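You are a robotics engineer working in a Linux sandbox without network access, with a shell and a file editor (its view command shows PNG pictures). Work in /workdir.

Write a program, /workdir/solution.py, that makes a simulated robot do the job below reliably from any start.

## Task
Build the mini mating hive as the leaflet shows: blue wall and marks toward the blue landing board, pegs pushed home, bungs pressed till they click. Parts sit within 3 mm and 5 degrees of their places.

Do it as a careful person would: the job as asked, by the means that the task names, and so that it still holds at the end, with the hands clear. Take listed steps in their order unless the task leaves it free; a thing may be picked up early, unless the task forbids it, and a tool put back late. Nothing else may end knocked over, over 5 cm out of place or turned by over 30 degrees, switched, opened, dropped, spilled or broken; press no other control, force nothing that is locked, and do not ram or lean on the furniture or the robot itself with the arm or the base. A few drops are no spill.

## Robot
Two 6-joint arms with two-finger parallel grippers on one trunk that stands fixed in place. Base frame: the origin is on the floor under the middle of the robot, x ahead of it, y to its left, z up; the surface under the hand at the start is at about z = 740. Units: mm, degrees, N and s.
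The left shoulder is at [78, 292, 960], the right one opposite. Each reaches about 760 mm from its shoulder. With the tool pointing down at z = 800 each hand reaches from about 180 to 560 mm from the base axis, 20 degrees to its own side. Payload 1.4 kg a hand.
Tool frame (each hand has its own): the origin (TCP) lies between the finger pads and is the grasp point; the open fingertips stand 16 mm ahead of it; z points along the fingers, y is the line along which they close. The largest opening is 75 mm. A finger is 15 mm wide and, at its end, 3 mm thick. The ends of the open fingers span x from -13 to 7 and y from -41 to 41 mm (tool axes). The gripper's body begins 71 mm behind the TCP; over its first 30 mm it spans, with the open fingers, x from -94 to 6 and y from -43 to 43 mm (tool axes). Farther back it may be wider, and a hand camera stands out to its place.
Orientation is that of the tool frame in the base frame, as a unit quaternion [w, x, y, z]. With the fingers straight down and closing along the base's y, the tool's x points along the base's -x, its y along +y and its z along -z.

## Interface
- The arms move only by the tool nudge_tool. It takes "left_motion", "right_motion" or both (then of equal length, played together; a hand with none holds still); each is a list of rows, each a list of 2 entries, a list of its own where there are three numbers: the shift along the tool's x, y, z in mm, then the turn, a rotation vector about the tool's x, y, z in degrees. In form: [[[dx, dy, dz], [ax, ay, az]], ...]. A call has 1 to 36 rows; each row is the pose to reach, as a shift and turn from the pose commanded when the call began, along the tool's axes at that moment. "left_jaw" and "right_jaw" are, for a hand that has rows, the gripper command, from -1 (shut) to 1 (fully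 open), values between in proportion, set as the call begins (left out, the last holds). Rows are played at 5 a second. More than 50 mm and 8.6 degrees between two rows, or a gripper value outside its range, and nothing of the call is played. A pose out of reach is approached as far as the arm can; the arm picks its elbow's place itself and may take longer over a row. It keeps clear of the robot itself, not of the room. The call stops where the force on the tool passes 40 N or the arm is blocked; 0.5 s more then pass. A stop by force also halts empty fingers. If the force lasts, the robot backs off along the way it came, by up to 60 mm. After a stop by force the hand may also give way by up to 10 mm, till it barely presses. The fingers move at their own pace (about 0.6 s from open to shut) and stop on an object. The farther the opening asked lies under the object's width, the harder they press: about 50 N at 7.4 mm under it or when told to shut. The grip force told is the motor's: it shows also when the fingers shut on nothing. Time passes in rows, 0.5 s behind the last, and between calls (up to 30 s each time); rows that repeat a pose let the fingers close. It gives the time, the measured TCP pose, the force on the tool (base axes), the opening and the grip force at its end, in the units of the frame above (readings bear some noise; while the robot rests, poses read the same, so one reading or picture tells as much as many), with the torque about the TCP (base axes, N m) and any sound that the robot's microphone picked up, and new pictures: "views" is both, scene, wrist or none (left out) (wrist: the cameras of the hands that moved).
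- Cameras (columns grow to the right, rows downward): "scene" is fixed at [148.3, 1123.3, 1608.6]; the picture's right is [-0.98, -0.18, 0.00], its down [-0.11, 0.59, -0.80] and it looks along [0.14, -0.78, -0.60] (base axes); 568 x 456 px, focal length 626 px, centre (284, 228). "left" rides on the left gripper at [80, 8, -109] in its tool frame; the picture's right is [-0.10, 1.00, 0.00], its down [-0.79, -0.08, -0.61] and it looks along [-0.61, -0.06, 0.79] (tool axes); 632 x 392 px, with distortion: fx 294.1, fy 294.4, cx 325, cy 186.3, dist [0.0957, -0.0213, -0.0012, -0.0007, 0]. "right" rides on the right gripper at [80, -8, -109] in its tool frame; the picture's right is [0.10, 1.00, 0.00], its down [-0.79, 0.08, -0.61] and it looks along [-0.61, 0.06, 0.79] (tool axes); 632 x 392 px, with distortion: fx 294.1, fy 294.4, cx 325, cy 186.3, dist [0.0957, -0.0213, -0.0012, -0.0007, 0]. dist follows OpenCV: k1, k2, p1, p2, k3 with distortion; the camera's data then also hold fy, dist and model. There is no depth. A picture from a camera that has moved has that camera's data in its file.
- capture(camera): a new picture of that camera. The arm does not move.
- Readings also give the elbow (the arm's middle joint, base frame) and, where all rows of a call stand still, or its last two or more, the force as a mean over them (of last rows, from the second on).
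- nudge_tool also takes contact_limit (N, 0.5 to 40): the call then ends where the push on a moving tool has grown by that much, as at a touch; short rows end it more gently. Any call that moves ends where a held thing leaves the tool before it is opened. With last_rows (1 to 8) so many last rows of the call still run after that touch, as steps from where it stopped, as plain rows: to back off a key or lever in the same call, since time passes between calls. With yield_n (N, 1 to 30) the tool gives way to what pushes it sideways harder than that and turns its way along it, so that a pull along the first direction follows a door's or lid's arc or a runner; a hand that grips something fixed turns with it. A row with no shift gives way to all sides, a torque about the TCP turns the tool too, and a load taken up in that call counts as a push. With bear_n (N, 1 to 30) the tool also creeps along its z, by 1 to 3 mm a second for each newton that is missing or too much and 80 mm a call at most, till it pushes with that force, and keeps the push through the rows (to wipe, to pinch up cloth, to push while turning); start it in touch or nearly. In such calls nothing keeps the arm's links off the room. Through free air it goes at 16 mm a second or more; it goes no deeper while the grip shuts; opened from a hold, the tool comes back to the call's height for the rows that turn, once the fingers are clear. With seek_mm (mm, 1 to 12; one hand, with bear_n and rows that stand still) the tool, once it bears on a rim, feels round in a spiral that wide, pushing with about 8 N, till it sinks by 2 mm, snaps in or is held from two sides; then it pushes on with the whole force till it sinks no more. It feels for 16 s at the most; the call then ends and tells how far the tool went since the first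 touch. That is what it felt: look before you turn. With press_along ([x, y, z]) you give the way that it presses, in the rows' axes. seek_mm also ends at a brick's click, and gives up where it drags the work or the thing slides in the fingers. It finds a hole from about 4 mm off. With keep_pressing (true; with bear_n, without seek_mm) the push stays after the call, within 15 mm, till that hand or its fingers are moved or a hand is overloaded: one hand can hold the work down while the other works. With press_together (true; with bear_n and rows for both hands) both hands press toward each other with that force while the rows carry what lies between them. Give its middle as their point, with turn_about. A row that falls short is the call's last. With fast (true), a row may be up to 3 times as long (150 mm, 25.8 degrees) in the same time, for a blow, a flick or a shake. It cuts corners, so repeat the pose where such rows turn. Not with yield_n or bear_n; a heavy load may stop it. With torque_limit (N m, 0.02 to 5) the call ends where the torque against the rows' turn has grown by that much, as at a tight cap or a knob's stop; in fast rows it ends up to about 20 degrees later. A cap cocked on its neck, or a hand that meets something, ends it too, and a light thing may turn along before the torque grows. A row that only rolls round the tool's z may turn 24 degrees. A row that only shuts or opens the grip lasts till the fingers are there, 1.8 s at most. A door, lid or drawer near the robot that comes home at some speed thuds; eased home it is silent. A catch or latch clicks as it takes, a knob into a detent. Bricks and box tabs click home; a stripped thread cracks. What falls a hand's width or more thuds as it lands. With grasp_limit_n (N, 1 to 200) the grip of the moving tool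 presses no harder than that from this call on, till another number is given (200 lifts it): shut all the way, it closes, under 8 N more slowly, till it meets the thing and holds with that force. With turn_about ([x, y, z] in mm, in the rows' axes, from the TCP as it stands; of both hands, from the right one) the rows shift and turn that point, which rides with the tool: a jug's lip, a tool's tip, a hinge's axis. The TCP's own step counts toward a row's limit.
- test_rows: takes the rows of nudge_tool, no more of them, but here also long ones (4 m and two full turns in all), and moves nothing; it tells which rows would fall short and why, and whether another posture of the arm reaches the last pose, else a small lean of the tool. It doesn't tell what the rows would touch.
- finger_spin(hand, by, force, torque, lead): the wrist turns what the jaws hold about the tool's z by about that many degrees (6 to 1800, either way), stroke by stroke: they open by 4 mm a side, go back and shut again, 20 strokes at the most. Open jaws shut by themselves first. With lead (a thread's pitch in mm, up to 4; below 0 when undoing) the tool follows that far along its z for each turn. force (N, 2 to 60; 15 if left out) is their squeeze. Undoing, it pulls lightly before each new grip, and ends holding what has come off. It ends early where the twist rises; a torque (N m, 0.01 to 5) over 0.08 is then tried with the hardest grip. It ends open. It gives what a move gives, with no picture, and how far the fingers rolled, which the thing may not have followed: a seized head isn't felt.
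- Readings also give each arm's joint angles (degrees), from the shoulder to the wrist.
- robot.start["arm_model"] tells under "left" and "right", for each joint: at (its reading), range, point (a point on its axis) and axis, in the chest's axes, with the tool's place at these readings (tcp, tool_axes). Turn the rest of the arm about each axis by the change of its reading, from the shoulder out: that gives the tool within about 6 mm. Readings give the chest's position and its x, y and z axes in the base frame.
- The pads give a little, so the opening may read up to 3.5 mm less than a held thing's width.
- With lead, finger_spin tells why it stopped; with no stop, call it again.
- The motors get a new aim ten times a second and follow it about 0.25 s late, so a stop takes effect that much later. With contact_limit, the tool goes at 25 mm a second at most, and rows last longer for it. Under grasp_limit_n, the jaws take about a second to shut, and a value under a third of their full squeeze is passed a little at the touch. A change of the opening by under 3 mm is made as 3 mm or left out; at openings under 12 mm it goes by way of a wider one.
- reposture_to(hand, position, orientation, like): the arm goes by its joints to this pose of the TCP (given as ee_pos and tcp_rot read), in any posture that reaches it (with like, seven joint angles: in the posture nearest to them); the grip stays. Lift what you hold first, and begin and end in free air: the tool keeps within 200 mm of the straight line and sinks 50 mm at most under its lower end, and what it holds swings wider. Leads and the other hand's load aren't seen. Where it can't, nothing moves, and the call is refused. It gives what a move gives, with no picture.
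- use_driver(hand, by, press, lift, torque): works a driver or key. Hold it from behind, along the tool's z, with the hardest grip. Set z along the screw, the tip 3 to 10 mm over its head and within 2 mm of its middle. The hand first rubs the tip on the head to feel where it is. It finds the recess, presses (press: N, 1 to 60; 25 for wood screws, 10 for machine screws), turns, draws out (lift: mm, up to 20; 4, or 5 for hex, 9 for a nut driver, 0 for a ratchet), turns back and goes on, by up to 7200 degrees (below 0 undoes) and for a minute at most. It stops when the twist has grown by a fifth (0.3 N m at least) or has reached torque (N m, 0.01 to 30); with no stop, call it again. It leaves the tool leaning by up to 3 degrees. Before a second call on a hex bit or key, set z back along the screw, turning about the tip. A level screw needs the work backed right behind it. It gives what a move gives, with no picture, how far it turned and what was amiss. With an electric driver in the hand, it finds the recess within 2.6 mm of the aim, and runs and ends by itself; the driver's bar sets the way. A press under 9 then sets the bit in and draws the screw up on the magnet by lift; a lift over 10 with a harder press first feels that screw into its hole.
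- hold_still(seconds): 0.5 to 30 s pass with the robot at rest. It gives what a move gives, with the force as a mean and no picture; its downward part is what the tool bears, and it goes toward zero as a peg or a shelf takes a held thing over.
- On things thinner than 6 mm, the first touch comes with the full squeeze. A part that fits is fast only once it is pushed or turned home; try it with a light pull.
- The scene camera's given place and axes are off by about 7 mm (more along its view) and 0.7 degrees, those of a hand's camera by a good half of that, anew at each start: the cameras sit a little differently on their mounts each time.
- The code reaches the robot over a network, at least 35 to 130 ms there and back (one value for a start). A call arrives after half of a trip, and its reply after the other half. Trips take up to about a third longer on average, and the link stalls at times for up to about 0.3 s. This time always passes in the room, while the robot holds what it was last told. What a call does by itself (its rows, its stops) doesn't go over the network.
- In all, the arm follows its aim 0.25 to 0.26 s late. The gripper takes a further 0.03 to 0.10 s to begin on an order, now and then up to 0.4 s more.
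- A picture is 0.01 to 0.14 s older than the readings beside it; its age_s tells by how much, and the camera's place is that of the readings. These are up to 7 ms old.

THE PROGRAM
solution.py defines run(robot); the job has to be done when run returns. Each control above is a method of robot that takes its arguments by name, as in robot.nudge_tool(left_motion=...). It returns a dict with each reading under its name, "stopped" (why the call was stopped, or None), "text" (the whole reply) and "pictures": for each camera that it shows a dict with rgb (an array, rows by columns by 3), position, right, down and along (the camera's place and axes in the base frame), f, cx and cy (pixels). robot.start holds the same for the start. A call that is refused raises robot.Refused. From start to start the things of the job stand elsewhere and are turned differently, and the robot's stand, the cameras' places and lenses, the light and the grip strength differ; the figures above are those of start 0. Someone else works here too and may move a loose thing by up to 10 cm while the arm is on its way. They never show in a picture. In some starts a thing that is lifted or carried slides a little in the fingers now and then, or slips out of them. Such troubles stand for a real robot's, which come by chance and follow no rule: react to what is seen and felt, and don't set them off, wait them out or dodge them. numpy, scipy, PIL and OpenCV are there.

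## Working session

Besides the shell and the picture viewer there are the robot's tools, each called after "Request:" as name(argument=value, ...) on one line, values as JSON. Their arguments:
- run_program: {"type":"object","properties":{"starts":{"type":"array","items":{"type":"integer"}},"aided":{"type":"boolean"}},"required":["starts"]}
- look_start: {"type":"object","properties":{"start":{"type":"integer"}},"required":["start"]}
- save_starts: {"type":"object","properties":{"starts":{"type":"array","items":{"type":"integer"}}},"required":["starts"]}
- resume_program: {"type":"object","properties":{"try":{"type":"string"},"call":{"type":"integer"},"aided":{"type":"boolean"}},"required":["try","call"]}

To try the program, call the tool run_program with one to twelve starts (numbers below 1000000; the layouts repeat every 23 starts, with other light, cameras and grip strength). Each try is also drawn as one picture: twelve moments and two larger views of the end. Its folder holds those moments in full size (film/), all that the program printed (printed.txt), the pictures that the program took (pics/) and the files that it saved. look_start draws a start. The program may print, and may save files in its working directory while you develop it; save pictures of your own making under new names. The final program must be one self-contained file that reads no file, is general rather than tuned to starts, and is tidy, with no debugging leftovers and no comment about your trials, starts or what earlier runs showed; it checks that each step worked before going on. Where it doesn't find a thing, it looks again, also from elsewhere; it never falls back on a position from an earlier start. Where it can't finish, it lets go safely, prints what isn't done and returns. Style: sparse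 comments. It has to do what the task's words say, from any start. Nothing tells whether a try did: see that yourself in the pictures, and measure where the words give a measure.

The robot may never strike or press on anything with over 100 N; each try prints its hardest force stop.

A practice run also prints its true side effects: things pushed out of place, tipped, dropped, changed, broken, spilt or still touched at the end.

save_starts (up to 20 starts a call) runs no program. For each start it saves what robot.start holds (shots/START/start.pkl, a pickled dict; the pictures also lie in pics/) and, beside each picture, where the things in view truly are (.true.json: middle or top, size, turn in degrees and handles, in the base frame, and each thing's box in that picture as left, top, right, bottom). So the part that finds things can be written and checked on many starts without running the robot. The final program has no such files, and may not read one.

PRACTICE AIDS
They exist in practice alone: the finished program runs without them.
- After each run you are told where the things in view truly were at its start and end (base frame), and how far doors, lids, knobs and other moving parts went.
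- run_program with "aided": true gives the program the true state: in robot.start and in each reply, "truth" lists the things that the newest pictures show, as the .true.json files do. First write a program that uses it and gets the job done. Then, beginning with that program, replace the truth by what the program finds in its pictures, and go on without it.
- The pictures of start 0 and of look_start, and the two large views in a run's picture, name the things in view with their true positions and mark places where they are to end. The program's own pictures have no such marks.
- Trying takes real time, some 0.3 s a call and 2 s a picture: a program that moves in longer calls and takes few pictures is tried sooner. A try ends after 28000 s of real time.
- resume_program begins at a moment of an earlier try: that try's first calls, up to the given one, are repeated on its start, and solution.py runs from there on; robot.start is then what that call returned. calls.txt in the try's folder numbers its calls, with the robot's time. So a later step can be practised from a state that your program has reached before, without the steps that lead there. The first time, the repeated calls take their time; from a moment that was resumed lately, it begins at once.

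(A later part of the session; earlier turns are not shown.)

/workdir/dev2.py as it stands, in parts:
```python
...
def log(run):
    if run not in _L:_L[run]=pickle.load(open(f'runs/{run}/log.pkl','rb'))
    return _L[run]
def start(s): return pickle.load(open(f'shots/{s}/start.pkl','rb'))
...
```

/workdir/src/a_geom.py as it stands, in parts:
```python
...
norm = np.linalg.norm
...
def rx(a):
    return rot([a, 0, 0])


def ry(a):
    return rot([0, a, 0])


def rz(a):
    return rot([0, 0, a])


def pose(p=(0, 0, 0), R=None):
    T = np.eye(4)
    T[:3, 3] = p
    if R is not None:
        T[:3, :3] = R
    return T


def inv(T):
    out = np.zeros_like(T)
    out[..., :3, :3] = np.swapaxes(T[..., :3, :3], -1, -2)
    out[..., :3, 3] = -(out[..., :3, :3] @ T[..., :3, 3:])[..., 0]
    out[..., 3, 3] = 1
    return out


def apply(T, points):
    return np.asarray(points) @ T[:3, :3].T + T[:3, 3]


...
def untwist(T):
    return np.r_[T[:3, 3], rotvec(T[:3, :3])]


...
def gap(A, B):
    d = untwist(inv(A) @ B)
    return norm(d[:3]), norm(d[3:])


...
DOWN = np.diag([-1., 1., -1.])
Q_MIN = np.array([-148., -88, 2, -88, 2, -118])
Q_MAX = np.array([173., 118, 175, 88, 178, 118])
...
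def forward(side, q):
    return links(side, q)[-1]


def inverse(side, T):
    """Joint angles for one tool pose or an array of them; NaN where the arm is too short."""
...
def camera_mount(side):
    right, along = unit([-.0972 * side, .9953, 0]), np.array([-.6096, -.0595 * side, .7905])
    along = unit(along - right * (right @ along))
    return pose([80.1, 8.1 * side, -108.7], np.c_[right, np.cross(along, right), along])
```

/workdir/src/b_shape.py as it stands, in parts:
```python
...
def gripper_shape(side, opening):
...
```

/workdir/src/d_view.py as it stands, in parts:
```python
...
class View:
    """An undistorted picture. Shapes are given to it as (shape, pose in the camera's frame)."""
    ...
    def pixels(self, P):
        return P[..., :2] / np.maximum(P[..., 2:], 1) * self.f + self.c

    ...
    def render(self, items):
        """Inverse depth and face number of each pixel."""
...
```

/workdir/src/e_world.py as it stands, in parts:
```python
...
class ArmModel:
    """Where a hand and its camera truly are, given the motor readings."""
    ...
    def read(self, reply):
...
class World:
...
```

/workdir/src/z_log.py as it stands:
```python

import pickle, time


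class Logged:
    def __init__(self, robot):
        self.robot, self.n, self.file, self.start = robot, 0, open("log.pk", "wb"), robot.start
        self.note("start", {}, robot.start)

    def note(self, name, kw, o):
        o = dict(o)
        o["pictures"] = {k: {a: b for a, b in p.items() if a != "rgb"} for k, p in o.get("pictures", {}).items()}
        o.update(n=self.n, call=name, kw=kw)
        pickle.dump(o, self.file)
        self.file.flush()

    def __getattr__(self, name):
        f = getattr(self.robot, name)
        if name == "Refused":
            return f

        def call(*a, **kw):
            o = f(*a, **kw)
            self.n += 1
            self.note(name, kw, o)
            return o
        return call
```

```bash
cd /workdir; cat dev2.py; cat > /tmp/an.py <<'E'
import pickle,numpy as np
np.set_printoptions(precision=2,suppress=True,linewidth=200)
import glob
for run in ('010_start1','010_start15'):
    f=glob.glob(f'runs/{run}/**/R.pk',recursive=True)[0]
    R=pickle.load(open(f,'rb'))
    for arm in (0,1):
        print(run,arm,'bands',R[0][3][arm])
        print(' pre*s',np.mean([r[4][arm]*r[2] for r in R],0),np.std([r[4][arm]*r[2] for r in R],0))
        for k in (1.,1.4,1.8,2.3):
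            for fade in (0,1):
                rs=[r for r in R if r[1]==k and (r[0]>=4)==fade]
                E=np.array([r[6][arm] for r in rs])
                print(' k',k,'fade',fade,'mean',E.mean(0),'sd',E.std(0),'corr last',np.mean([r[6][arm]*(-1)**r[0]*np.array([1,1,-1,1,1,1]) for r in rs],0),'corr s',np.mean([r[6][arm]*r[2] for r in rs],0))
E
python3 /tmp/an.py
```

```text
import sys,pickle,json,inspect,time,os
os.environ['OPENBLAS_NUM_THREADS']='1'
for f in ('a_geom','b_shape','c_parts','d_view','e_world'):exec(compile(open(f'src/{f}.py').read(),f,'exec'))
np.set_printoptions(precision=2,suppress=True,linewidth=200)
_L={}
def log(run):
    if run not in _L:_L[run]=pickle.load(open(f'runs/{run}/log.pkl','rb'))
    return _L[run]
def start(s): return pickle.load(open(f'shots/{s}/start.pkl','rb'))
def truth(start):
    T={}
    for t in json.load(open(f'shots/{start%23}/pics/000_scene.true.json'))['things']:T.setdefault(t['name'],[]).append(t)
    return T
def defaults(f): return {k:v.default for k,v in inspect.signature(f).parameters.items()}
def overlay(v,items,scale=2,col=(0,255,0),up=None):
    im=cv2.resize(v.rgb,None,fx=scale,fy=scale,interpolation=cv2.INTER_CUBIC)
    for s in v.edges(items,range(len(items)),v.camera[2,:3],3. if scale<2.5 else 2.):
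        for p in s.uv: cv2.circle(im,tuple(np.round(((p+.5)*scale-.5)*16).astype(int)),8,col,-1,cv2.LINE_AA,4)
    return im
def rectify(v,T,axis,h,a0,a1,b0,b1,s=4):
    A,B=np.meshgrid(np.arange(a0*s,a1*s+1)/s,np.arange(b1*s,b0*s-1,-1)/s);P=np.stack([A,B,A*0+h],-1)[...,AXIS_ORDER[axis]]
    uv=v.pixels(apply(T,P)).astype(np.float32);return cv2.remap(v.rgb,uv[...,0],uv[...,1],cv2.INTER_CUBIC)
def br(im,g=.7): return (255*(im/255)**g).astype(np.uint8)
exec('def grid'+open('dev.py').read().split('def grid')[1].split('PLY=')[0].replace('rgb=False','rgb=True'))
def R4(v,T,axis,h,a0,a1,b0,b1,s=4,st=10): return grid(br(rectify(v,T,axis,h,a0,a1,b0,b1,s)),a0,a1,b0,b1,s,st)
def shapefit(build,obs,fixed=(),Rs=(4,3,2,2),psig=3.,p0=None,verbose=True):
    """obs: dict(v, T=cam<-model, sig=pose prior, cam=[other items], g=group sharing one model pose shift)"""
    p0=dict(p0 or defaults(build));p=dict(p0);keys=[k for k in p if k not in fixed and isinstance(p[k],(int,float))];n=len(keys)
    gs={}
    for ob in obs: ob.setdefault('g',id(ob));gs.setdefault(ob['g'],len(gs));ob['x']=np.zeros(6);ob.setdefault('T0',ob['T'])
    N=n+6*len(gs);Y=np.zeros(N);pr=np.r_[[psig]*n,np.zeros(N-n)]
    for ob in obs:k=n+6*gs[ob['g']];pr[k:k+6]=ob.get('gsig',(3,3,3,2,2,2));ob['k']=k
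    for R in Rs:
        sh=build(**p);dV=np.stack([(build(**{**p,k:p[k]+.01}).vertices-sh.vertices)/.01 for k in keys]+[sh.vertices*0],-1)[...,:n];data=[]
        for ob in obs:
            v=ob['v'];k=ob['k'];T=ob['T']=ob['T0']@twist(Y[k:k+6]+ob['x']);e=v.edges([(sh,T)]+ob.get('cam',[]),[0],v.camera[2,:3],3.)[0]
            if len(e)<8:continue
            J=v.jacobian(e,T);E=sh.edges[e.index];t=e.share[:,None,None];K=np.zeros((len(e),N));K[:,:n]=np.einsum('ni,nik->nk',J[:,:3],dV[E[:,0]]*(1-t)+dV[E[:,1]]*t);K[:,k:k+6]=J
            data.append([ob,v.scan(e,R),J,K,np.zeros(6)])
        y=np.zeros(N)
        for s in (R*.7,R*.5,R*.35,R*.35):
            H=np.diag(1/pr**2);b=-Y/pr**2;back=[]
            for ob,sc,J,K,x in data:
                Pi=np.diag(1/np.square(ob.get('sig',(.5,.5,.5,.15,.15,.15))));ex=J@x+K@y;d,w=nearest_steps(sc,ex,max(s,1));r=d-ex;c=max(s*.5,.4);ww=w/(c*c+r*r)/5
                A=np.linalg.inv(J.T*ww@J+Pi);B=J.T*ww@K;e=J.T@(ww*d)-Pi@ob['x'];H+=K.T*ww@K-B.T@A@B;b+=K.T@(ww*d)-B.T@A@e;back.append((A,B,e));ob['inl']=((abs(r)<.8)&(w>0)).mean()
            y=np.linalg.solve(H,b)
            for D,(A,B,e) in zip(data,back):D[4]=A@(e-B@y)
        for D in data:D[0]['x']=D[0]['x']+D[4]
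        Y+=y
        for i,k in enumerate(keys):p[k]=p0[k]+Y[i]
    for ob in obs:ob['T']=ob['T0']@twist(Y[ob['k']:ob['k']+6]+ob['x'])
    sd=np.sqrt(np.diag(np.linalg.inv(H)))
    if verbose:print(' '.join(f'{k}={p[k]:.2f}'+(f'(±{s:.1f})' if s>.15 else '') for k,s in zip(keys,sd)));print('inl',np.percentile([ob['inl'] for ob in obs if 'inl' in ob],[0,25,50,75,100]),len(data))
    return p
def flat(t,z=740): return pose([*t['centre'][:2],z],rz(t['yaw']))
def replay(run,st,add=None,verbose=False,passes=1):
    """calibrates on the floor; returns world and (index, arm, view, camera pose) for each picture"""
    W=World();W.arms+=[ArmModel(W,'left'),ArmModel(W,'right')];s=start(st);A={a.name:a for a in W.arms}
    for a in W.arms:a.read(s)
    for a in W.arms:W.find_fingers(a,View(s['pictures'][a.name]))
    Body(W,'floor',floor_shape(),flat(truth(st)['hive floor'][0])@pose([12.5,0,0]),[.3,.3,.01,.01,.01,.3])
    if add:add(W)
    for p in range(passes):
      out={}
      for i,o in enumerate(log(run)):
        for a in W.arms:a.read(o)
        for h,pic in o['pictures'].items():
            if h=='scene':continue
            v=View(pic);c0=A[h].camera();t=time.time();r=W.observe(A[h],v);v.C=A[h].camera();v.arm=A[h];v.own=[(A[h].shape,inv(A[h].mount()))];v.tools={a.name:a.T for a in W.arms};out[i if h==o.get('hand',h) else (i,h)]=v
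            if verbose:print(i,h[0],untwist(inv(c0)@v.C),{b.name:(round(float(x[0]),2),x[1]) for b,x in r.items()},round(time.time()-t,2))
    return W,out
def obs_for(V,T,idx=None,others=(),g=None,gsig=(2,2,.5,.7,.7,1.5),**k):
    return [dict(v=v,T=inv(v.C)@T,cam=v.own+[(s,inv(v.C)@X) for s,X in others],g=g,gsig=gsig,**k) for i,v in V.items() if idx is None or i in idx]
def ovl(obs,shape,n=6,r=None,cols=3,size=500):
    ims=[]
    for ob in sorted([o for o in obs if 'inl' in o],key=lambda o:apply(o['T'],shape.centre)[2])[:n]:
        v=ob['v'];uv=v.pixels(apply(ob['T'],shape.vertices));lo=np.maximum(uv.min(0)-8,0).astype(int);hi=np.minimum(uv.max(0)+8,(v.w,v.h)).astype(int);s=size/max(hi-lo)
        im=br(cv2.resize(v.rgb[lo[1]:hi[1],lo[0]:hi[0]],None,fx=s,fy=s,interpolation=cv2.INTER_CUBIC))
        for p in v.edges([(shape,ob['T'])]+ob['cam'],[0],v.camera[2,:3],2.)[0].uv: cv2.circle(im,tuple(np.round(((p-lo+.5)*s-.5)*16).astype(int)),12,(0,255,0),-1,cv2.LINE_AA,4)
        ims.append(im)
    return ims
def log2(run,pics=False):
    L=[];f=open(f'runs/{run}/log.pk','rb')
    while True:
        try:L.append(pickle.load(f))
        except EOFError:break
    import glob
    for cam in ('left','right','scene'):
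        fs=sorted(glob.glob(f'runs/{run}/pics/*_{cam}.png'),key=lambda x:int(os.path.basename(x).split('_')[0]));ps=[o['pictures'][cam] for o in L if cam in o['pictures']]
        for p,x in zip(ps,fs if len(fs)<=len(ps)+1 else fs[-len(ps):]):p['file']=x
    return L
def pic(run,o,cam):
    return dict(o['pictures'][cam],rgb=np.ascontiguousarray(cv2.imread(o['pictures'][cam]['file'])[:,:,::-1]))
def plot(series,w=420,h=330,title=''):
    im=np.full((h,w,3),255,np.uint8);X=np.concatenate([s[0] for s in series]);Y=np.concatenate([s[1] for s in series]);x0,x1,y0,y1=X.min(),X.max(),Y.min(),Y.max()
    f=lambda x,y:(int(35+(x-x0)/(x1-x0+1e-9)*(w-45)),int(h-20-(y-y0)/(y1-y0+1e-9)*(h-40)))
    for lo,hi,ax in((x0,x1,0),(y0,y1,1)):
        st=10**np.floor(np.log10((hi-lo)/2+1e-9));st*=1 if (hi-lo)/st<8 else 2 if (hi-lo)/st<14 else 5
        for t in np.arange(np.ceil(lo/st),hi/st)*st:
            a,b=(f(t,y0),f(t,y1)) if ax==0 else (f(x0,t),f(x1,t));cv2.line(im,a,b,(220,220,220));cv2.putText(im,f'{t:.3g}',(a[0]-10,h-5) if ax==0 else (0,a[1]+4),0,.38,(0,0,0),1,cv2.LINE_AA)
    for s,c in zip(series,[(200,0,0),(0,0,220),(0,150,0),(200,120,0),(150,0,150),(0,150,150)]*3):
        p=[f(*z) for z in zip(s[0],s[1])]
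        if len(s)<3:
            for a,b in zip(p,p[1:]):cv2.line(im,a,b,c,1,cv2.LINE_AA)
        for a in p:cv2.circle(im,a,2,c,-1)
    cv2.putText(im,title,(40,14),0,.5,(0,0,0),1,cv2.LINE_AA);return im
010_start1 0 bands [0.5  1.58 1.1  0.7  0.8  0.8 ]
 pre*s [0.38 1.31 0.53 0.58 0.72 0.74] [0.17 0.33 0.62 0.5  0.12 0.11]
 k 1.0 fade 0 mean [-0.1   1.1   0.16 -0.23 -0.11  0.14] sd [0.22 0.3  0.4  0.31 0.4  0.3 ] corr last [0.12 0.29 0.4  0.24 0.25 0.2 ] corr s [0.24 1.1  0.4  0.38 0.4  0.32]
 k 1.0 fade 1 mean [-0.12  0.38 -0.21 -0.05  0.05 -0.16] sd [0.27 0.85 0.28 0.3  0.45 0.28] corr last [ 0.13  0.   -0.28  0.04  0.45 -0.1 ] corr s [0.29 0.84 0.23 0.25 0.45 0.31]
 k 1.4 fade 0 mean [-0.04 -0.12  0.12 -0.13  0.17 -0.14] sd [0.18 0.31 0.28 0.2  0.19 0.1 ] corr last [-0.18 -0.02  0.13  0.09  0.02 -0.04] corr s [0.18 0.29 0.07 0.13 0.2  0.15]
 k 1.4 fade 1 mean [ 0.04  0.54  0.01 -0.07  0.43  0.06] sd [0.26 0.64 0.23 0.22 0.08 0.28] corr last [ 0.    0.42 -0.08 -0.11  0.07  0.28] corr s [0.26 0.8  0.02 0.21 0.43 0.28]
 k 1.8 fade 0 mean [0.16 0.1  0.23 0.05 0.09 0.08] sd [0.16 0.36 0.6  0.36 0.19 0.07] corr last [ 0.11  0.35  0.45  0.28  0.15 -0.02] corr s [0.22 0.07 0.45 0.14 0.1  0.09]
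 k 1.8 fade 1 mean [-0.01  0.31 -0.    0.15  0.07  0.02] sd [0.17 0.14 0.35 0.21 0.18 0.22] corr last [ 0.03 -0.09  0.33  0.09  0.03  0.04] corr s [ 0.17  0.09 -0.09  0.13  0.18  0.22]
 k 2.3 fade 0 mean [-0.07  0.24  0.28 -0.06  0.05 -0.02] sd [0.14 0.33 0.25 0.17 0.16 0.25] corr last [0.1  0.25 0.13 0.15 0.16 0.24] corr s [0.04 0.06 0.29 0.15 0.16 0.18]
 k 2.3 fade 1 mean [ 0.13  0.14  0.29  0.04  0.1  -0.01] sd [0.11 0.39 0.35 0.19 0.07 0.07] corr last [-0.06  0.22 -0.14 -0.05  0.06 -0.04] corr s [0.15 0.16 0.31 0.04 0.04 0.04]
010_start1 1 bands [0.5  1.18 1.1  0.7  0.8  0.8 ]
 pre*s [0.28 1.01 0.86 0.84 0.88 0.88] [0.21 0.3  0.43 0.27 0.13 0.2 ]
 k 1.0 fade 0 mean [-0.01  0.77  0.14 -0.16 -0.24  0.19] sd [0.13 0.18 0.44 0.38 0.44 0.43] corr last [0.12 0.18 0.43 0.24 0.24 0.28] corr s [0.11 0.77 0.43 0.41 0.5  0.46]
 k 1.0 fade 1 mean [-0.12  0.32 -0.12 -0.25 -0.   -0.35] sd [0.14 0.8  0.36 0.4  0.54 0.41] corr last [ 0.12  0.04 -0.21  0.23  0.54 -0.18] corr s [0.18 0.79 0.3  0.47 0.54 0.53]
 k 1.4 fade 0 mean [ 0.09  0.05  0.06 -0.34  0.22 -0.2 ] sd [0.1  0.24 0.24 0.06 0.34 0.29] corr last [-0.02  0.04  0.15  0.   -0.12 -0.07] corr s [0.02 0.12 0.19 0.34 0.38 0.34]
 k 1.4 fade 1 mean [-0.02  0.6  -0.03 -0.23  0.36 -0.05] sd [0.09 0.54 0.17 0.33 0.05 0.49] corr last [-0.    0.36  0.11 -0.07  0.05  0.49] corr s [0.09 0.76 0.13 0.38 0.36 0.49]
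 k 1.8 fade 0 mean [0.12 0.23 0.27 0.02 0.12 0.1 ] sd [0.1  0.3  0.21 0.17 0.29 0.18] corr last [ 0.09  0.19  0.2   0.12  0.16 -0.06] corr s [0.12 0.23 0.2  0.15 0.24 0.2 ]
 k 1.8 fade 1 mean [-0.03  0.23  0.22 -0.03  0.05 -0.04] sd [0.12 0.22 0.06 0.25 0.29 0.35] corr last [ 0.09 -0.2   0.01 -0.17  0.09  0.13] corr s [ 0.04  0.2  -0.14  0.2   0.27  0.32]
 k 2.3 fade 0 mean [ 0.07  0.17  0.16 -0.05  0.12 -0.02] sd [0.07 0.2  0.19 0.28 0.2  0.18] corr last [0.05 0.16 0.16 0.28 0.2  0.15] corr s [-0.04  0.12  0.21  0.28  0.2   0.15]
 k 2.3 fade 1 mean [ 0.    0.33  0.25  0.05  0.06 -0.04] sd [0.03 0.26 0.22 0.09 0.2  0.16] corr last [ 0.    0.18  0.15  0.    0.09 -0.16] corr s [0.02 0.17 0.16 0.05 0.17 0.16]
010_start15 0 bands [0.5  1.58 1.1  0.7  0.8  0.8 ]
 pre*s [0.29 1.21 0.66 0.66 0.63 0.82] [0.17 0.34 0.73 0.52 0.15 0.2 ]
 k 1.0 fade 0 mean [ 0.04  1.14  0.03 -0.3  -0.    0.23] sd [0.16 0.24 0.34 0.11 0.25 0.35] corr last [0.11 0.2  0.31 0.07 0.17 0.26] corr s [0.12 1.14 0.31 0.22 0.21 0.41]
 k 1.0 fade 1 mean [-0.03  0.47 -0.15 -0.22  0.12 -0.14] sd [0.07 0.85 0.35 0.35 0.28 0.27] corr last [ 0.01  0.13 -0.22  0.26  0.28 -0.13] corr s [0.07 0.83 0.38 0.4  0.28 0.3 ]
 k 1.4 fade 0 mean [ 0.04  0.02  0.04 -0.23  0.22 -0.09] sd [0.06 0.4  0.26 0.12 0.15 0.23] corr last [-0.05 -0.01  0.12  0.06 -0.02 -0.04] corr s [0.05 0.25 0.2  0.23 0.23 0.23]
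 k 1.4 fade 1 mean [ 0.11  0.47  0.39 -0.34  0.31  0.07] sd [0.14 0.59 0.23 0.3  0.01 0.29] corr last [ 0.05  0.33 -0.07 -0.18  0.    0.29] corr s [ 0.11  0.74 -0.17  0.43  0.31  0.29]
 k 1.8 fade 0 mean [0.05 0.16 0.38 0.   0.14 0.11] sd [0.08 0.4  0.24 0.35 0.11 0.09] corr last [0.06 0.29 0.1  0.03 0.07 0.  ] corr s [0.08 0.27 0.1  0.23 0.08 0.12]
 k 1.8 fade 1 mean [ 0.11  0.14  0.24  0.1   0.16 -0.03] sd [0.1  0.2  0.18 0.32 0.18 0.26] corr last [-0.01 -0.07  0.08 -0.06 -0.07  0.04] corr s [ 0.07  0.07 -0.08  0.28  0.16  0.26]
 k 2.3 fade 0 mean [ 0.03  0.1   0.53 -0.24  0.09 -0.11] sd [0.19 0.26 0.27 0.13 0.17 0.23] corr last [ 0.16  0.21 -0.12  0.1   0.16  0.22] corr s [-0.11  0.15  0.37  0.1   0.16  0.17]
 k 2.3 fade 1 mean [ 0.05  0.25 -0.05  0.29  0.17 -0.02] sd [0.13 0.07 0.37 0.15 0.04 0.22] corr last [-0.04  0.05 -0.06 -0.03 -0.02 -0.19] corr s [-0.02  0.13  0.2   0.29  0.03  0.19]
010_start15 1 bands [0.5  1.18 1.1  0.7  0.8  0.8 ]
 pre*s [0.31 0.99 0.85 0.74 0.69 0.82] [0.23 0.3  0.46 0.31 0.09 0.17]
 k 1.0 fade 0 mean [-0.04  0.73  0.1  -0.13 -0.07  0.27] sd [0.11 0.23 0.39 0.31 0.28 0.39] corr last [0.02 0.23 0.39 0.14 0.18 0.23] corr s [0.1  0.73 0.39 0.33 0.28 0.47]
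 k 1.0 fade 1 mean [-0.12  0.17 -0.   -0.29 -0.   -0.27] sd [0.21 0.55 0.33 0.32 0.33 0.35] corr last [ 0.09  0.05 -0.2   0.21  0.32 -0.19] corr s [0.23 0.54 0.29 0.41 0.32 0.43]
 k 1.4 fade 0 mean [-0.02 -0.04  0.28 -0.34  0.11 -0.14] sd [0.09 0.2  0.15 0.18 0.07 0.31] corr last [-0.02  0.01  0.08  0.1   0.02 -0.16] corr s [0.02 0.15 0.06 0.34 0.08 0.34]
 k 1.4 fade 1 mean [-0.05  0.37  0.   -0.26  0.24 -0.11] sd [0.19 0.43 0.26 0.29 0.06 0.43] corr last [ 0.03  0.37  0.07 -0.06  0.04  0.42] corr s [0.19 0.53 0.21 0.36 0.24 0.42]
 k 1.8 fade 0 mean [ 0.13  0.16  0.28 -0.01  0.12  0.13] sd [0.08 0.27 0.15 0.22 0.05 0.17] corr last [0.07 0.24 0.14 0.09 0.03 0.01] corr s [ 0.11  0.1   0.14  0.17 -0.    0.17]
 k 1.8 fade 1 mean [ 0.    0.24  0.17 -0.    0.1   0.04] sd [0.14 0.13 0.25 0.25 0.11 0.34] corr last [ 0.07  0.01  0.23 -0.04  0.08  0.03] corr s [ 0.12 -0.01 -0.13  0.18  0.07  0.34]
 k 2.3 fade 0 mean [ 0.02  0.06  0.48 -0.19  0.09 -0.06] sd [0.04 0.37 0.54 0.3  0.16 0.19] corr last [0.01 0.32 0.51 0.29 0.16 0.16] corr s [-0.03 -0.1   0.57  0.29  0.16  0.18]
 k 2.3 fade 1 mean [ 0.02  0.23  0.3  -0.01  0.07 -0.04] sd [0.03 0.24 0.32 0.24 0.04 0.17] corr last [ 0.02  0.19  0.08  0.06  0.01 -0.16] corr s [-0.    0.11  0.27 -0.01  0.03  0.16]
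```

View /workdir/start0/pics/000_scene.png

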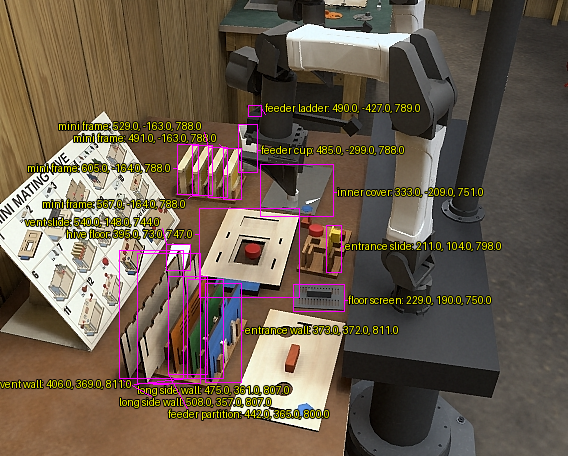

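```bash
cd /workdir; cat mont.py; cat f1.py; cat f3.py; cat shots/0/pics/000_scene.true.json | head -60; ls shots/0/pics; for r in runs/*; do echo $r $(ls $r/pics | wc -l); done
```

```text
import sys,pickle,cv2,numpy as np
run=sys.argv[1];idx=[int(i) for i in sys.argv[2].split(',')];s=float(sys.argv[3]);cols=int(sys.argv[4])
L=pickle.load(open(f'runs/{run}/log.pkl','rb'))
ims=[]
for i in idx:
    im=L[i]['pictures'][L[i]['hand']]['rgb'][:,:,::-1]
    if len(sys.argv)>5:
        x0,y0,x1,y1=map(int,sys.argv[5:9]); im=im[y0:y1,x0:x1]
    im=cv2.resize(im,None,fx=s,fy=s,interpolation=cv2.INTER_CUBIC);cv2.putText(im,str(i),(5,20),0,.7,(0,255,255),2);ims.append(im)
while len(ims)%cols:ims.append(ims[0]*0)
cv2.imwrite('v/a.png',np.vstack([np.hstack(ims[r:r+cols]) for r in range(0,len(ims),cols)]))
exec(open('dev2.py').read())
def add(W,st):
    t=truth(st);fl=[1,1,.01,.01,.01,1]
    Body(W,'screen',screen_shape(),flat(t['floor screen'][0]),fl)
    if st==1:Body(W,'lid',lid_shape(),pose([320,450,740],rz(-90))@pose([-35,-53,0],rz(7))@pose([0,3,0]),[3,3,.01,.01,.01,1])
    Body(W,'cover',cover_shape(),flat(t['inner cover'][0]),fl)
    Body(W,'cup',cup_shape(),flat(t['feeder cup'][0]),fl)
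D={st:replay(r,st,lambda W:add(W,st),passes=2) for r,st in (('005_start1',1),('006_start15',15),('006_start21',21),('006_start35',35),('006_start36',36))}
def B(st,n): return [b for b in D[st][0].bodies if b.name==n][0].T
exec(open('dev2.py').read())
run='009_start1';L=log2(run)
W=World();W.arms+=[ArmModel(W,'left'),ArmModel(W,'right')];A=W.arms[0]
for a in W.arms:a.read(L[0])
W.find_fingers(A,View(pic(run,L[0],'left')))
Fl=Body(W,'floor',floor_shape(),flat(truth(1)['hive floor'][0])@pose([12.5,0,0]),[.3,.3,.01,.01,.01,.3])
C=forward(1,A.q);D=[]
for o in L[1:]:
    r=o['kw']['left_motion'];C=C@twist(np.r_[r[-1][0],r[-1][1]]);A.read(o)
    if 'left' not in o['pictures']:continue
    v=View(pic(run,o,'left'))
    if o['n']<=4:W.observe(A,v);continue
    st=W.state();P=W.P.copy();d=np.arange(len(P))[A.slot][A.DRIFT];W.P=np.zeros_like(P);W.P[d,d]=.5**2;W.SLACK=np.zeros(6)+1e-8
    res=W.observe(A,v);res=W.observe(A,v) if 0 else res
    tr=A.true_angles(A.q,A.play)-A.errors[A.OFFSET];W.set_state(st,np.zeros(len(P)));W.P=P
    D.append(np.r_[inverse(1,C),A.q,tr,res[Fl][0]])
D=np.array(D);np.save('v/D.npy',D)
{"time_s": 0.0, "things": [{"name": "hive floor", "centre": [395.0, 73.0, 747.0], "size": [275.0, 170.0, 15.0], "yaw": -91.0, "tilt": 0, "foot_top_z": [740.0, 755.0], "box": [199, 208, 299, 297]}, {"name": "long side wall", "centre": [475.0, 361.0, 807.0], "size": [236.0, 5.0, 114.0], "yaw": -96.0, "tilt": 0, "foot_top_z": [750.0, 863.0], "box": [137, 253, 200, 383]}, {"name": "long side wall", "centre": [508.0, 357.0, 807.0], "size": [236.0, 5.0, 114.0], "yaw": -96.0, "tilt": 0, "foot_top_z": [750.0, 863.0], "box": [119, 250, 183, 378]}, {"name": "entrance wall", "centre": [373.0, 372.0, 811.0], "size": [151.0, 12.0, 123.0], "yaw": -96.0, "tilt": 0, "foot_top_z": [750.0,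 873.0], "box": [205, 283, 241, 382]}, {"name": "vent wall", "centre": [406.0, 369.0, 811.0], "size": [151.0, 12.0, 123.0], "yaw": -96.0, "tilt": 0, "foot_top_z": [750.0, 873.0], "box": [187, 279, 223, 378]}, {"name": "feeder partition", "centre": [442.0, 365.0, 800.0], "size": [151.0, 5.0, 100.0], "yaw": -96.0, "tilt": 0, "foot_top_z": [750.0, 850.0], "box": [168, 276, 207, 374]}, {"name": "floor screen", "centre": [229.0, 190.0, 750.0], "size": [100.0, 70.0, 20.0], "yaw": 6.0, "tilt": 0, "foot_top_z": [740.0, 760.0], "box": [293, 284, 344, 311]}, {"name": "feeder cup", "centre": [485.0, -299.0, 788.0], "size": [82.0, 39.0, 97.0], "yaw": -70.0, "tilt": 0, "foot_top_z": [740.0, 837.0], "box": [238, 124, 257, 172]}, {"name": "feeder ladder", "centre": [490.0, -427.0, 789.0], "size": [72.0, 30.0, 99.0], "yaw": 71.0, "tilt": 0, "foot_top_z": [740.0, 839.0], "box": [248, 105, 261, 116]}, {"name": "mini frame", "centre": [491.0, -163.0, 788.0], "size": [131.0, 18.0, 76.0], "yaw": -91.0, "tilt": 0, "foot_top_z": [750.0, 826.0], "box": [223, 148, 241, 199]}, {"name": "mini frame", "centre": [529.0, -163.0, 788.0], "size": [131.0, 18.0, 76.0], "yaw": -91.0, "tilt": 0, "foot_top_z": [750.0, 826.0], "box": [208, 147, 227, 197]}, {"name": "mini frame", "centre": [567.0, -164.0, 788.0], "size": [131.0, 18.0, 76.0], "yaw": -91.0, "tilt": 0, "foot_top_z": [750.0, 826.0], "box": [192, 145, 212, 195]}, {"name": "mini frame", "centre": [605.0, -164.0, 788.0], "size": [131.0, 18.0, 76.0], "yaw": -91.0, "tilt": 0, "foot_top_z": [750.0, 826.0], "box": [177, 144, 198, 194]}, {"name": "entrance slide", "centre": [211.0, 104.0, 798.0], "size": [40.0, 20.0, 96.0], "yaw": -96.0, "tilt": 1, "foot_top_z": [750.0, 846.0], "box": [326, 225, 341, 272]}, {"name": "vent slide", "centre": [540.0, 148.0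, 744.0], "size": [40.0, 20.0, 96.0], "yaw": 4.0, "tilt": 77, "foot_top_z": [723.0, 765.0], "box": [166, 244, 190, 270]}, {"name": "inner cover", "centre": [333.0, -209.0, 751.0], "size": [226.0, 135.0, 23.0], "yaw": -95.0, "tilt": 0, "foot_top_z": [740.0, 763.0], "box": [260, 164, 333, 216]}]}000_left.json
000_left.png
000_left.true.json
000_right.json
000_right.png
000_right.true.json
000_scene.json
000_scene.png
000_scene.true.json
runs/002_start1 6
runs/004_start0 20
runs/005_start1 42
runs/006_start15 78
runs/006_start21 80
runs/006_start35 72
runs/006_start36 72
runs/007_start36 58
runs/008_start1 6
runs/008_start15 6
runs/008_start21 6
runs/009_start1 330
runs/009_start7 6
runs/010_start1 6
runs/010_start15 6
```

```bash
cd /workdir; rm -f v/a.png; python3 mont.py 005_start1 4,7,8,9,10,11 1.2 2
```

```text
(no output)
```

View /workdir/v/a.png

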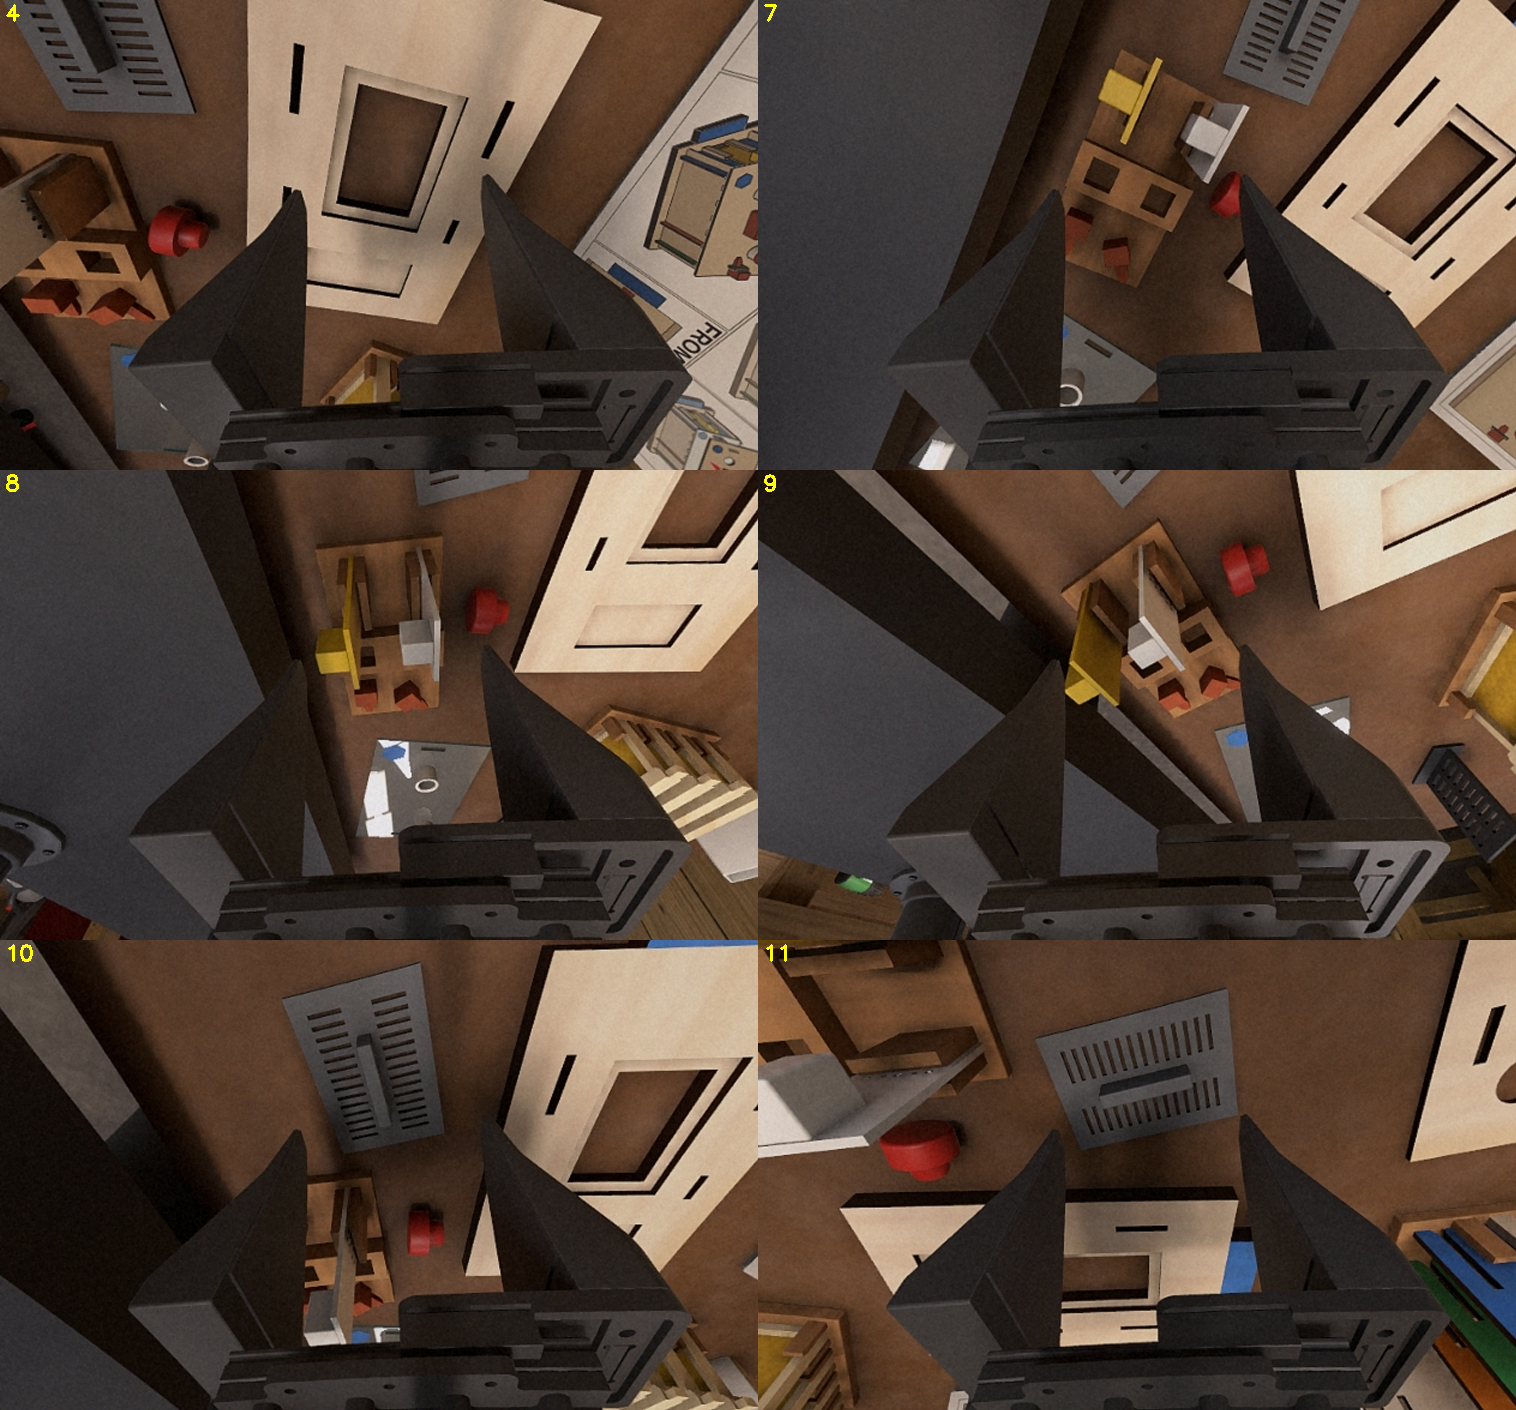

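```bash
cd /workdir; cat > /tmp/cov.py <<'E'
exec(open('dev2.py').read())
s=start(0);v=View(s['pictures']['left'])
def ori(yaw=0,pitch=0,lean=0): return rz(yaw)@ry(-pitch)@rx(lean)@DOWN
free={sd:(v.render([(gripper_shape(sd,75),inv(camera_mount(sd)))])[1]<0)&v.valid for sd in (1,-1)}
for sd in free: free[sd][300:]=False
G=np.array([(x,y,750) for x in range(180,760,25) for y in range(-575,576,25)],float)
wt=np.where((G[:,0]<620)&(abs(G[:,1])<420),1,.5)
def see(sd,x,y,z,yaw,p):
    T=pose([x,sd*y,z],ori(sd*yaw,p));q=inverse(sd,T)
    if not (np.all(q>Q_MIN+4) and np.all(q<Q_MAX-4)):return None
    C=T@camera_mount(sd);P=apply(inv(C),G);uv=np.round(v.pixels(P)).astype(int);ok=(P[:,2]>10)&(uv>10).all(1)&(uv<(v.w-10,v.h-10)).all(1)
    ok[ok]&=free[sd][uv[ok,1],uv[ok,0]];d=C[:3,3]-G;n=norm(d,axis=1);d/=n[:,None]
    # plate hides
    t=(857-G[:,2])/d[:,2];ok&=(G[:,0]+d[:,0]*t>165)
    w=ok*(350/n)**2*d[:,2]**.5
    return w[:,None,None]*(np.eye(3)-d[:,:,None]*d[:,None])
C={}
for x in range(260,600,40):
  for y in range(-60,520,60):
    for yaw in range(-150,151,30):
      for z in (960,):
       for p in (0,):
        a,b=see(1,x,y,z,yaw,p),see(-1,x,y,z,yaw,p)
        if a is not None and b is not None:C[x,y,z,yaw,p]=a+b
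print(len(C))
def score(H): return (wt*np.log(np.linalg.det(H+np.eye(3)*.08))).sum()
S=[]
for it in range(9):
    H=sum(C[k] for k in S) if S else 0
    S.append(max((k for k in C if k not in S),key=lambda k:score(H+C[k])))
for it in range(18):
    S.pop(0);H=sum(C[k] for k in S);S.append(max((k for k in C if k not in S),key=lambda k:score(H+C[k])))
print(sorted(S));n=sum((C[k][:,2,2]>0)*1 for k in S).reshape(-1,47);print(n[::2,::2])
for k in sorted(S):print(k,inverse(1,pose(k[:3],ori(k[3],k[4]))))
for st in range(23):
    s=start(st);print(st,s['left_ee_pos'],s['right_ee_pos'])
E
python3 /tmp/cov.py
```

```text
364
[(260, -60, 960, 30, 0), (260, 240, 960, 30, 0), (260, 360, 960, -30, 0), (380, 120, 960, 0, 0), (420, 480, 960, -60, 0), (460, 120, 960, 90, 0), (460, 360, 960, -60, 0), (460, 480, 960, -90, 0), (500, 240, 960, -120, 0)]
[[1 1 2 2 4 5 6 6 6 5 5 5 5 5 4 6 6 5 5 5 2 2 2 0]
 [1 2 2 3 5 7 8 7 5 5 5 5 5 5 5 5 7 8 7 5 3 2 2 1]
 [1 2 2 5 6 7 7 7 6 7 5 4 4 5 7 6 7 7 7 6 5 2 2 1]
 [1 3 5 5 6 6 7 8 6 8 7 6 6 7 8 6 8 7 6 6 5 5 3 1]
 [2 4 5 5 8 8 8 8 8 7 5 4 4 5 7 8 8 8 7 8 5 5 4 1]
 [2 5 5 6 6 9 9 9 7 7 5 4 4 5 7 7 9 9 9 6 5 5 5 2]
 [1 3 5 6 6 8 9 8 9 9 8 5 5 8 9 9 8 9 8 6 6 5 3 1]
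 [2 4 6 7 6 7 8 8 8 9 9 5 5 9 9 8 8 8 7 6 7 5 4 2]
 [2 4 6 6 6 6 6 7 7 8 9 5 5 9 8 7 7 6 6 6 6 6 4 2]
 [2 4 5 5 5 6 7 7 6 6 6 5 5 6 6 6 7 7 6 5 5 5 3 2]
 [2 3 5 5 6 6 5 5 5 4 6 5 5 6 4 5 5 5 6 5 5 5 3 2]
 [3 3 5 4 4 5 4 4 3 3 5 4 4 5 4 4 5 4 5 3 4 5 3 0]]
(260, -60, 960, 30, 0) [54.84 32.49 67.26 80.25 90.   84.84]
(260, 240, 960, 30, 0) [  9.07  -6.56 115.32  71.24  90.    39.07]
(260, 360, 960, -30, 0) [ -9.07  -6.56 115.32  71.24  90.   -39.07]
(380, 120, 960, 0, 0) [26.31 30.54 70.28 79.18 90.   26.31]
(420, 480, 960, -60, 0) [-20.38  30.92  69.71  79.38  90.   -80.38]
(460, 120, 960, 90, 0) [ 18.78  34.99  63.3   81.7   90.   108.78]
(460, 360, 960, -60, 0) [ -2.97  35.01  63.27  81.72  90.   -62.97]
(460, 480, 960, -90, 0) [ -18.78   34.99   63.3    81.7    90.   -108.78]
(500, 240, 960, -120, 0) [  13.21   36.99   60.07   82.94   90.   -106.79]
0 [286.0, 177.8, 1009.8] [279.7, -435.9, 952.3]
1 [300.9, 254.6, 953.7] [270.5, -11.4, 981.7]
2 [320.1, 284.7, 954.5] [300.5, -393.4, 952.6]
3 [327.0, 224.4, 954.6] [317.9, -90.9, 956.1]
4 [310.0, 118.1, 955.8] [271.3, -453.5, 951.2]
5 [315.6, 109.0, 955.5] [326.3, -521.1, 955.9]
6 [346.9, 187.9, 955.0] [269.5, -47.3, 1001.6]
7 [310.1, 116.6, 955.7] [331.0, -513.5, 956.9]
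8 [294.0, 553.6, 957.3] [265.5, -63.3, 992.3]
9 [311.1, 115.1, 955.8] [329.0, -518.2, 957.9]
10 [355.2, 172.2, 955.5] [268.2, -455.5, 951.8]
11 [367.8, 252.7, 955.6] [276.2, -444.0, 952.4]
12 [328.2, 224.9, 992.7] [321.2, -82.5, 955.8]
13 [328.4, 222.2, 955.3] [276.1, -442.4, 991.0]
14 [325.3, 227.0, 988.6] [298.7, -398.6, 951.4]
15 [224.7, 495.7, 1012.4] [322.0, -78.6, 955.7]
16 [305.2, 254.0, 1014.0] [293.9, -408.6, 951.3]
17 [346.5, 188.8, 955.4] [274.9, -442.3, 982.8]
18 [304.5, 133.5, 955.8] [312.5, -107.7, 956.2]
19 [292.5, 354.4, 1020.9] [308.3, -370.7, 950.9]
20 [286.6, 271.3, 954.2] [297.5, -401.6, 990.4]
21 [304.9, 249.4, 1019.0] [300.9, -390.7, 952.7]
22 [350.9, 182.8, 955.7] [281.9, -436.9, 953.3]
```

```bash
cd /workdir; cat > src/t7.py <<'E'
def ori(yaw=0,pitch=0,lean=0): return rz(yaw)@ry(-pitch)@rx(lean)@DOWN
SURVEY=[(380,120,0),(460,120,90),(260,-60,30),(260,240,30),(260,360,-30),(420,480,-60),(460,480,-90),(460,360,-60),(500,240,-120)]
def run(robot):
    robot=Logged(robot);W=World();AA=[ArmModel(W,'left'),ArmModel(W,'right')];o=robot.start
    for A in AA:A.read(o);A.c=A.q.copy()
    def go(A,T,**kw):
        g=inverse(A.side,T);n=int(max(np.abs(g-A.c).max()/11,gap(T,forward(A.side,A.c))[0]/50))+3
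        c=[A.c+(g-A.c)*(1-np.cos(np.pi*min(k,n)/n))/2 for k in range(1,n+2)]
        C=forward(A.side,A.c);rows=[untwist(inv(C)@forward(A.side,x)) for x in c];kw[A.name+'_motion']=[[r[:3].tolist(),r[3:].tolist()] for r in rows];A.c=g
        o=robot.nudge_tool(fast=True,**kw)
        if o['stopped']:print(o['text'])
        for B in AA:B.read(o)
    park=lambda A:pose([230,560*A.side,1010],ori(55*A.side))
    go(AA[1],park(AA[1]))
    for A in AA:
        for x,y,yaw in SURVEY:go(A,pose([x,y*A.side,965],ori(yaw*A.side)),views='wrist')
        go(A,park(A))
    robot.capture(camera='scene')
E
cat src/a_geom.py src/b_shape.py src/d_view.py src/e_world.py src/z_log.py src/t7.py > solution.py
```

```text
(no output)
```

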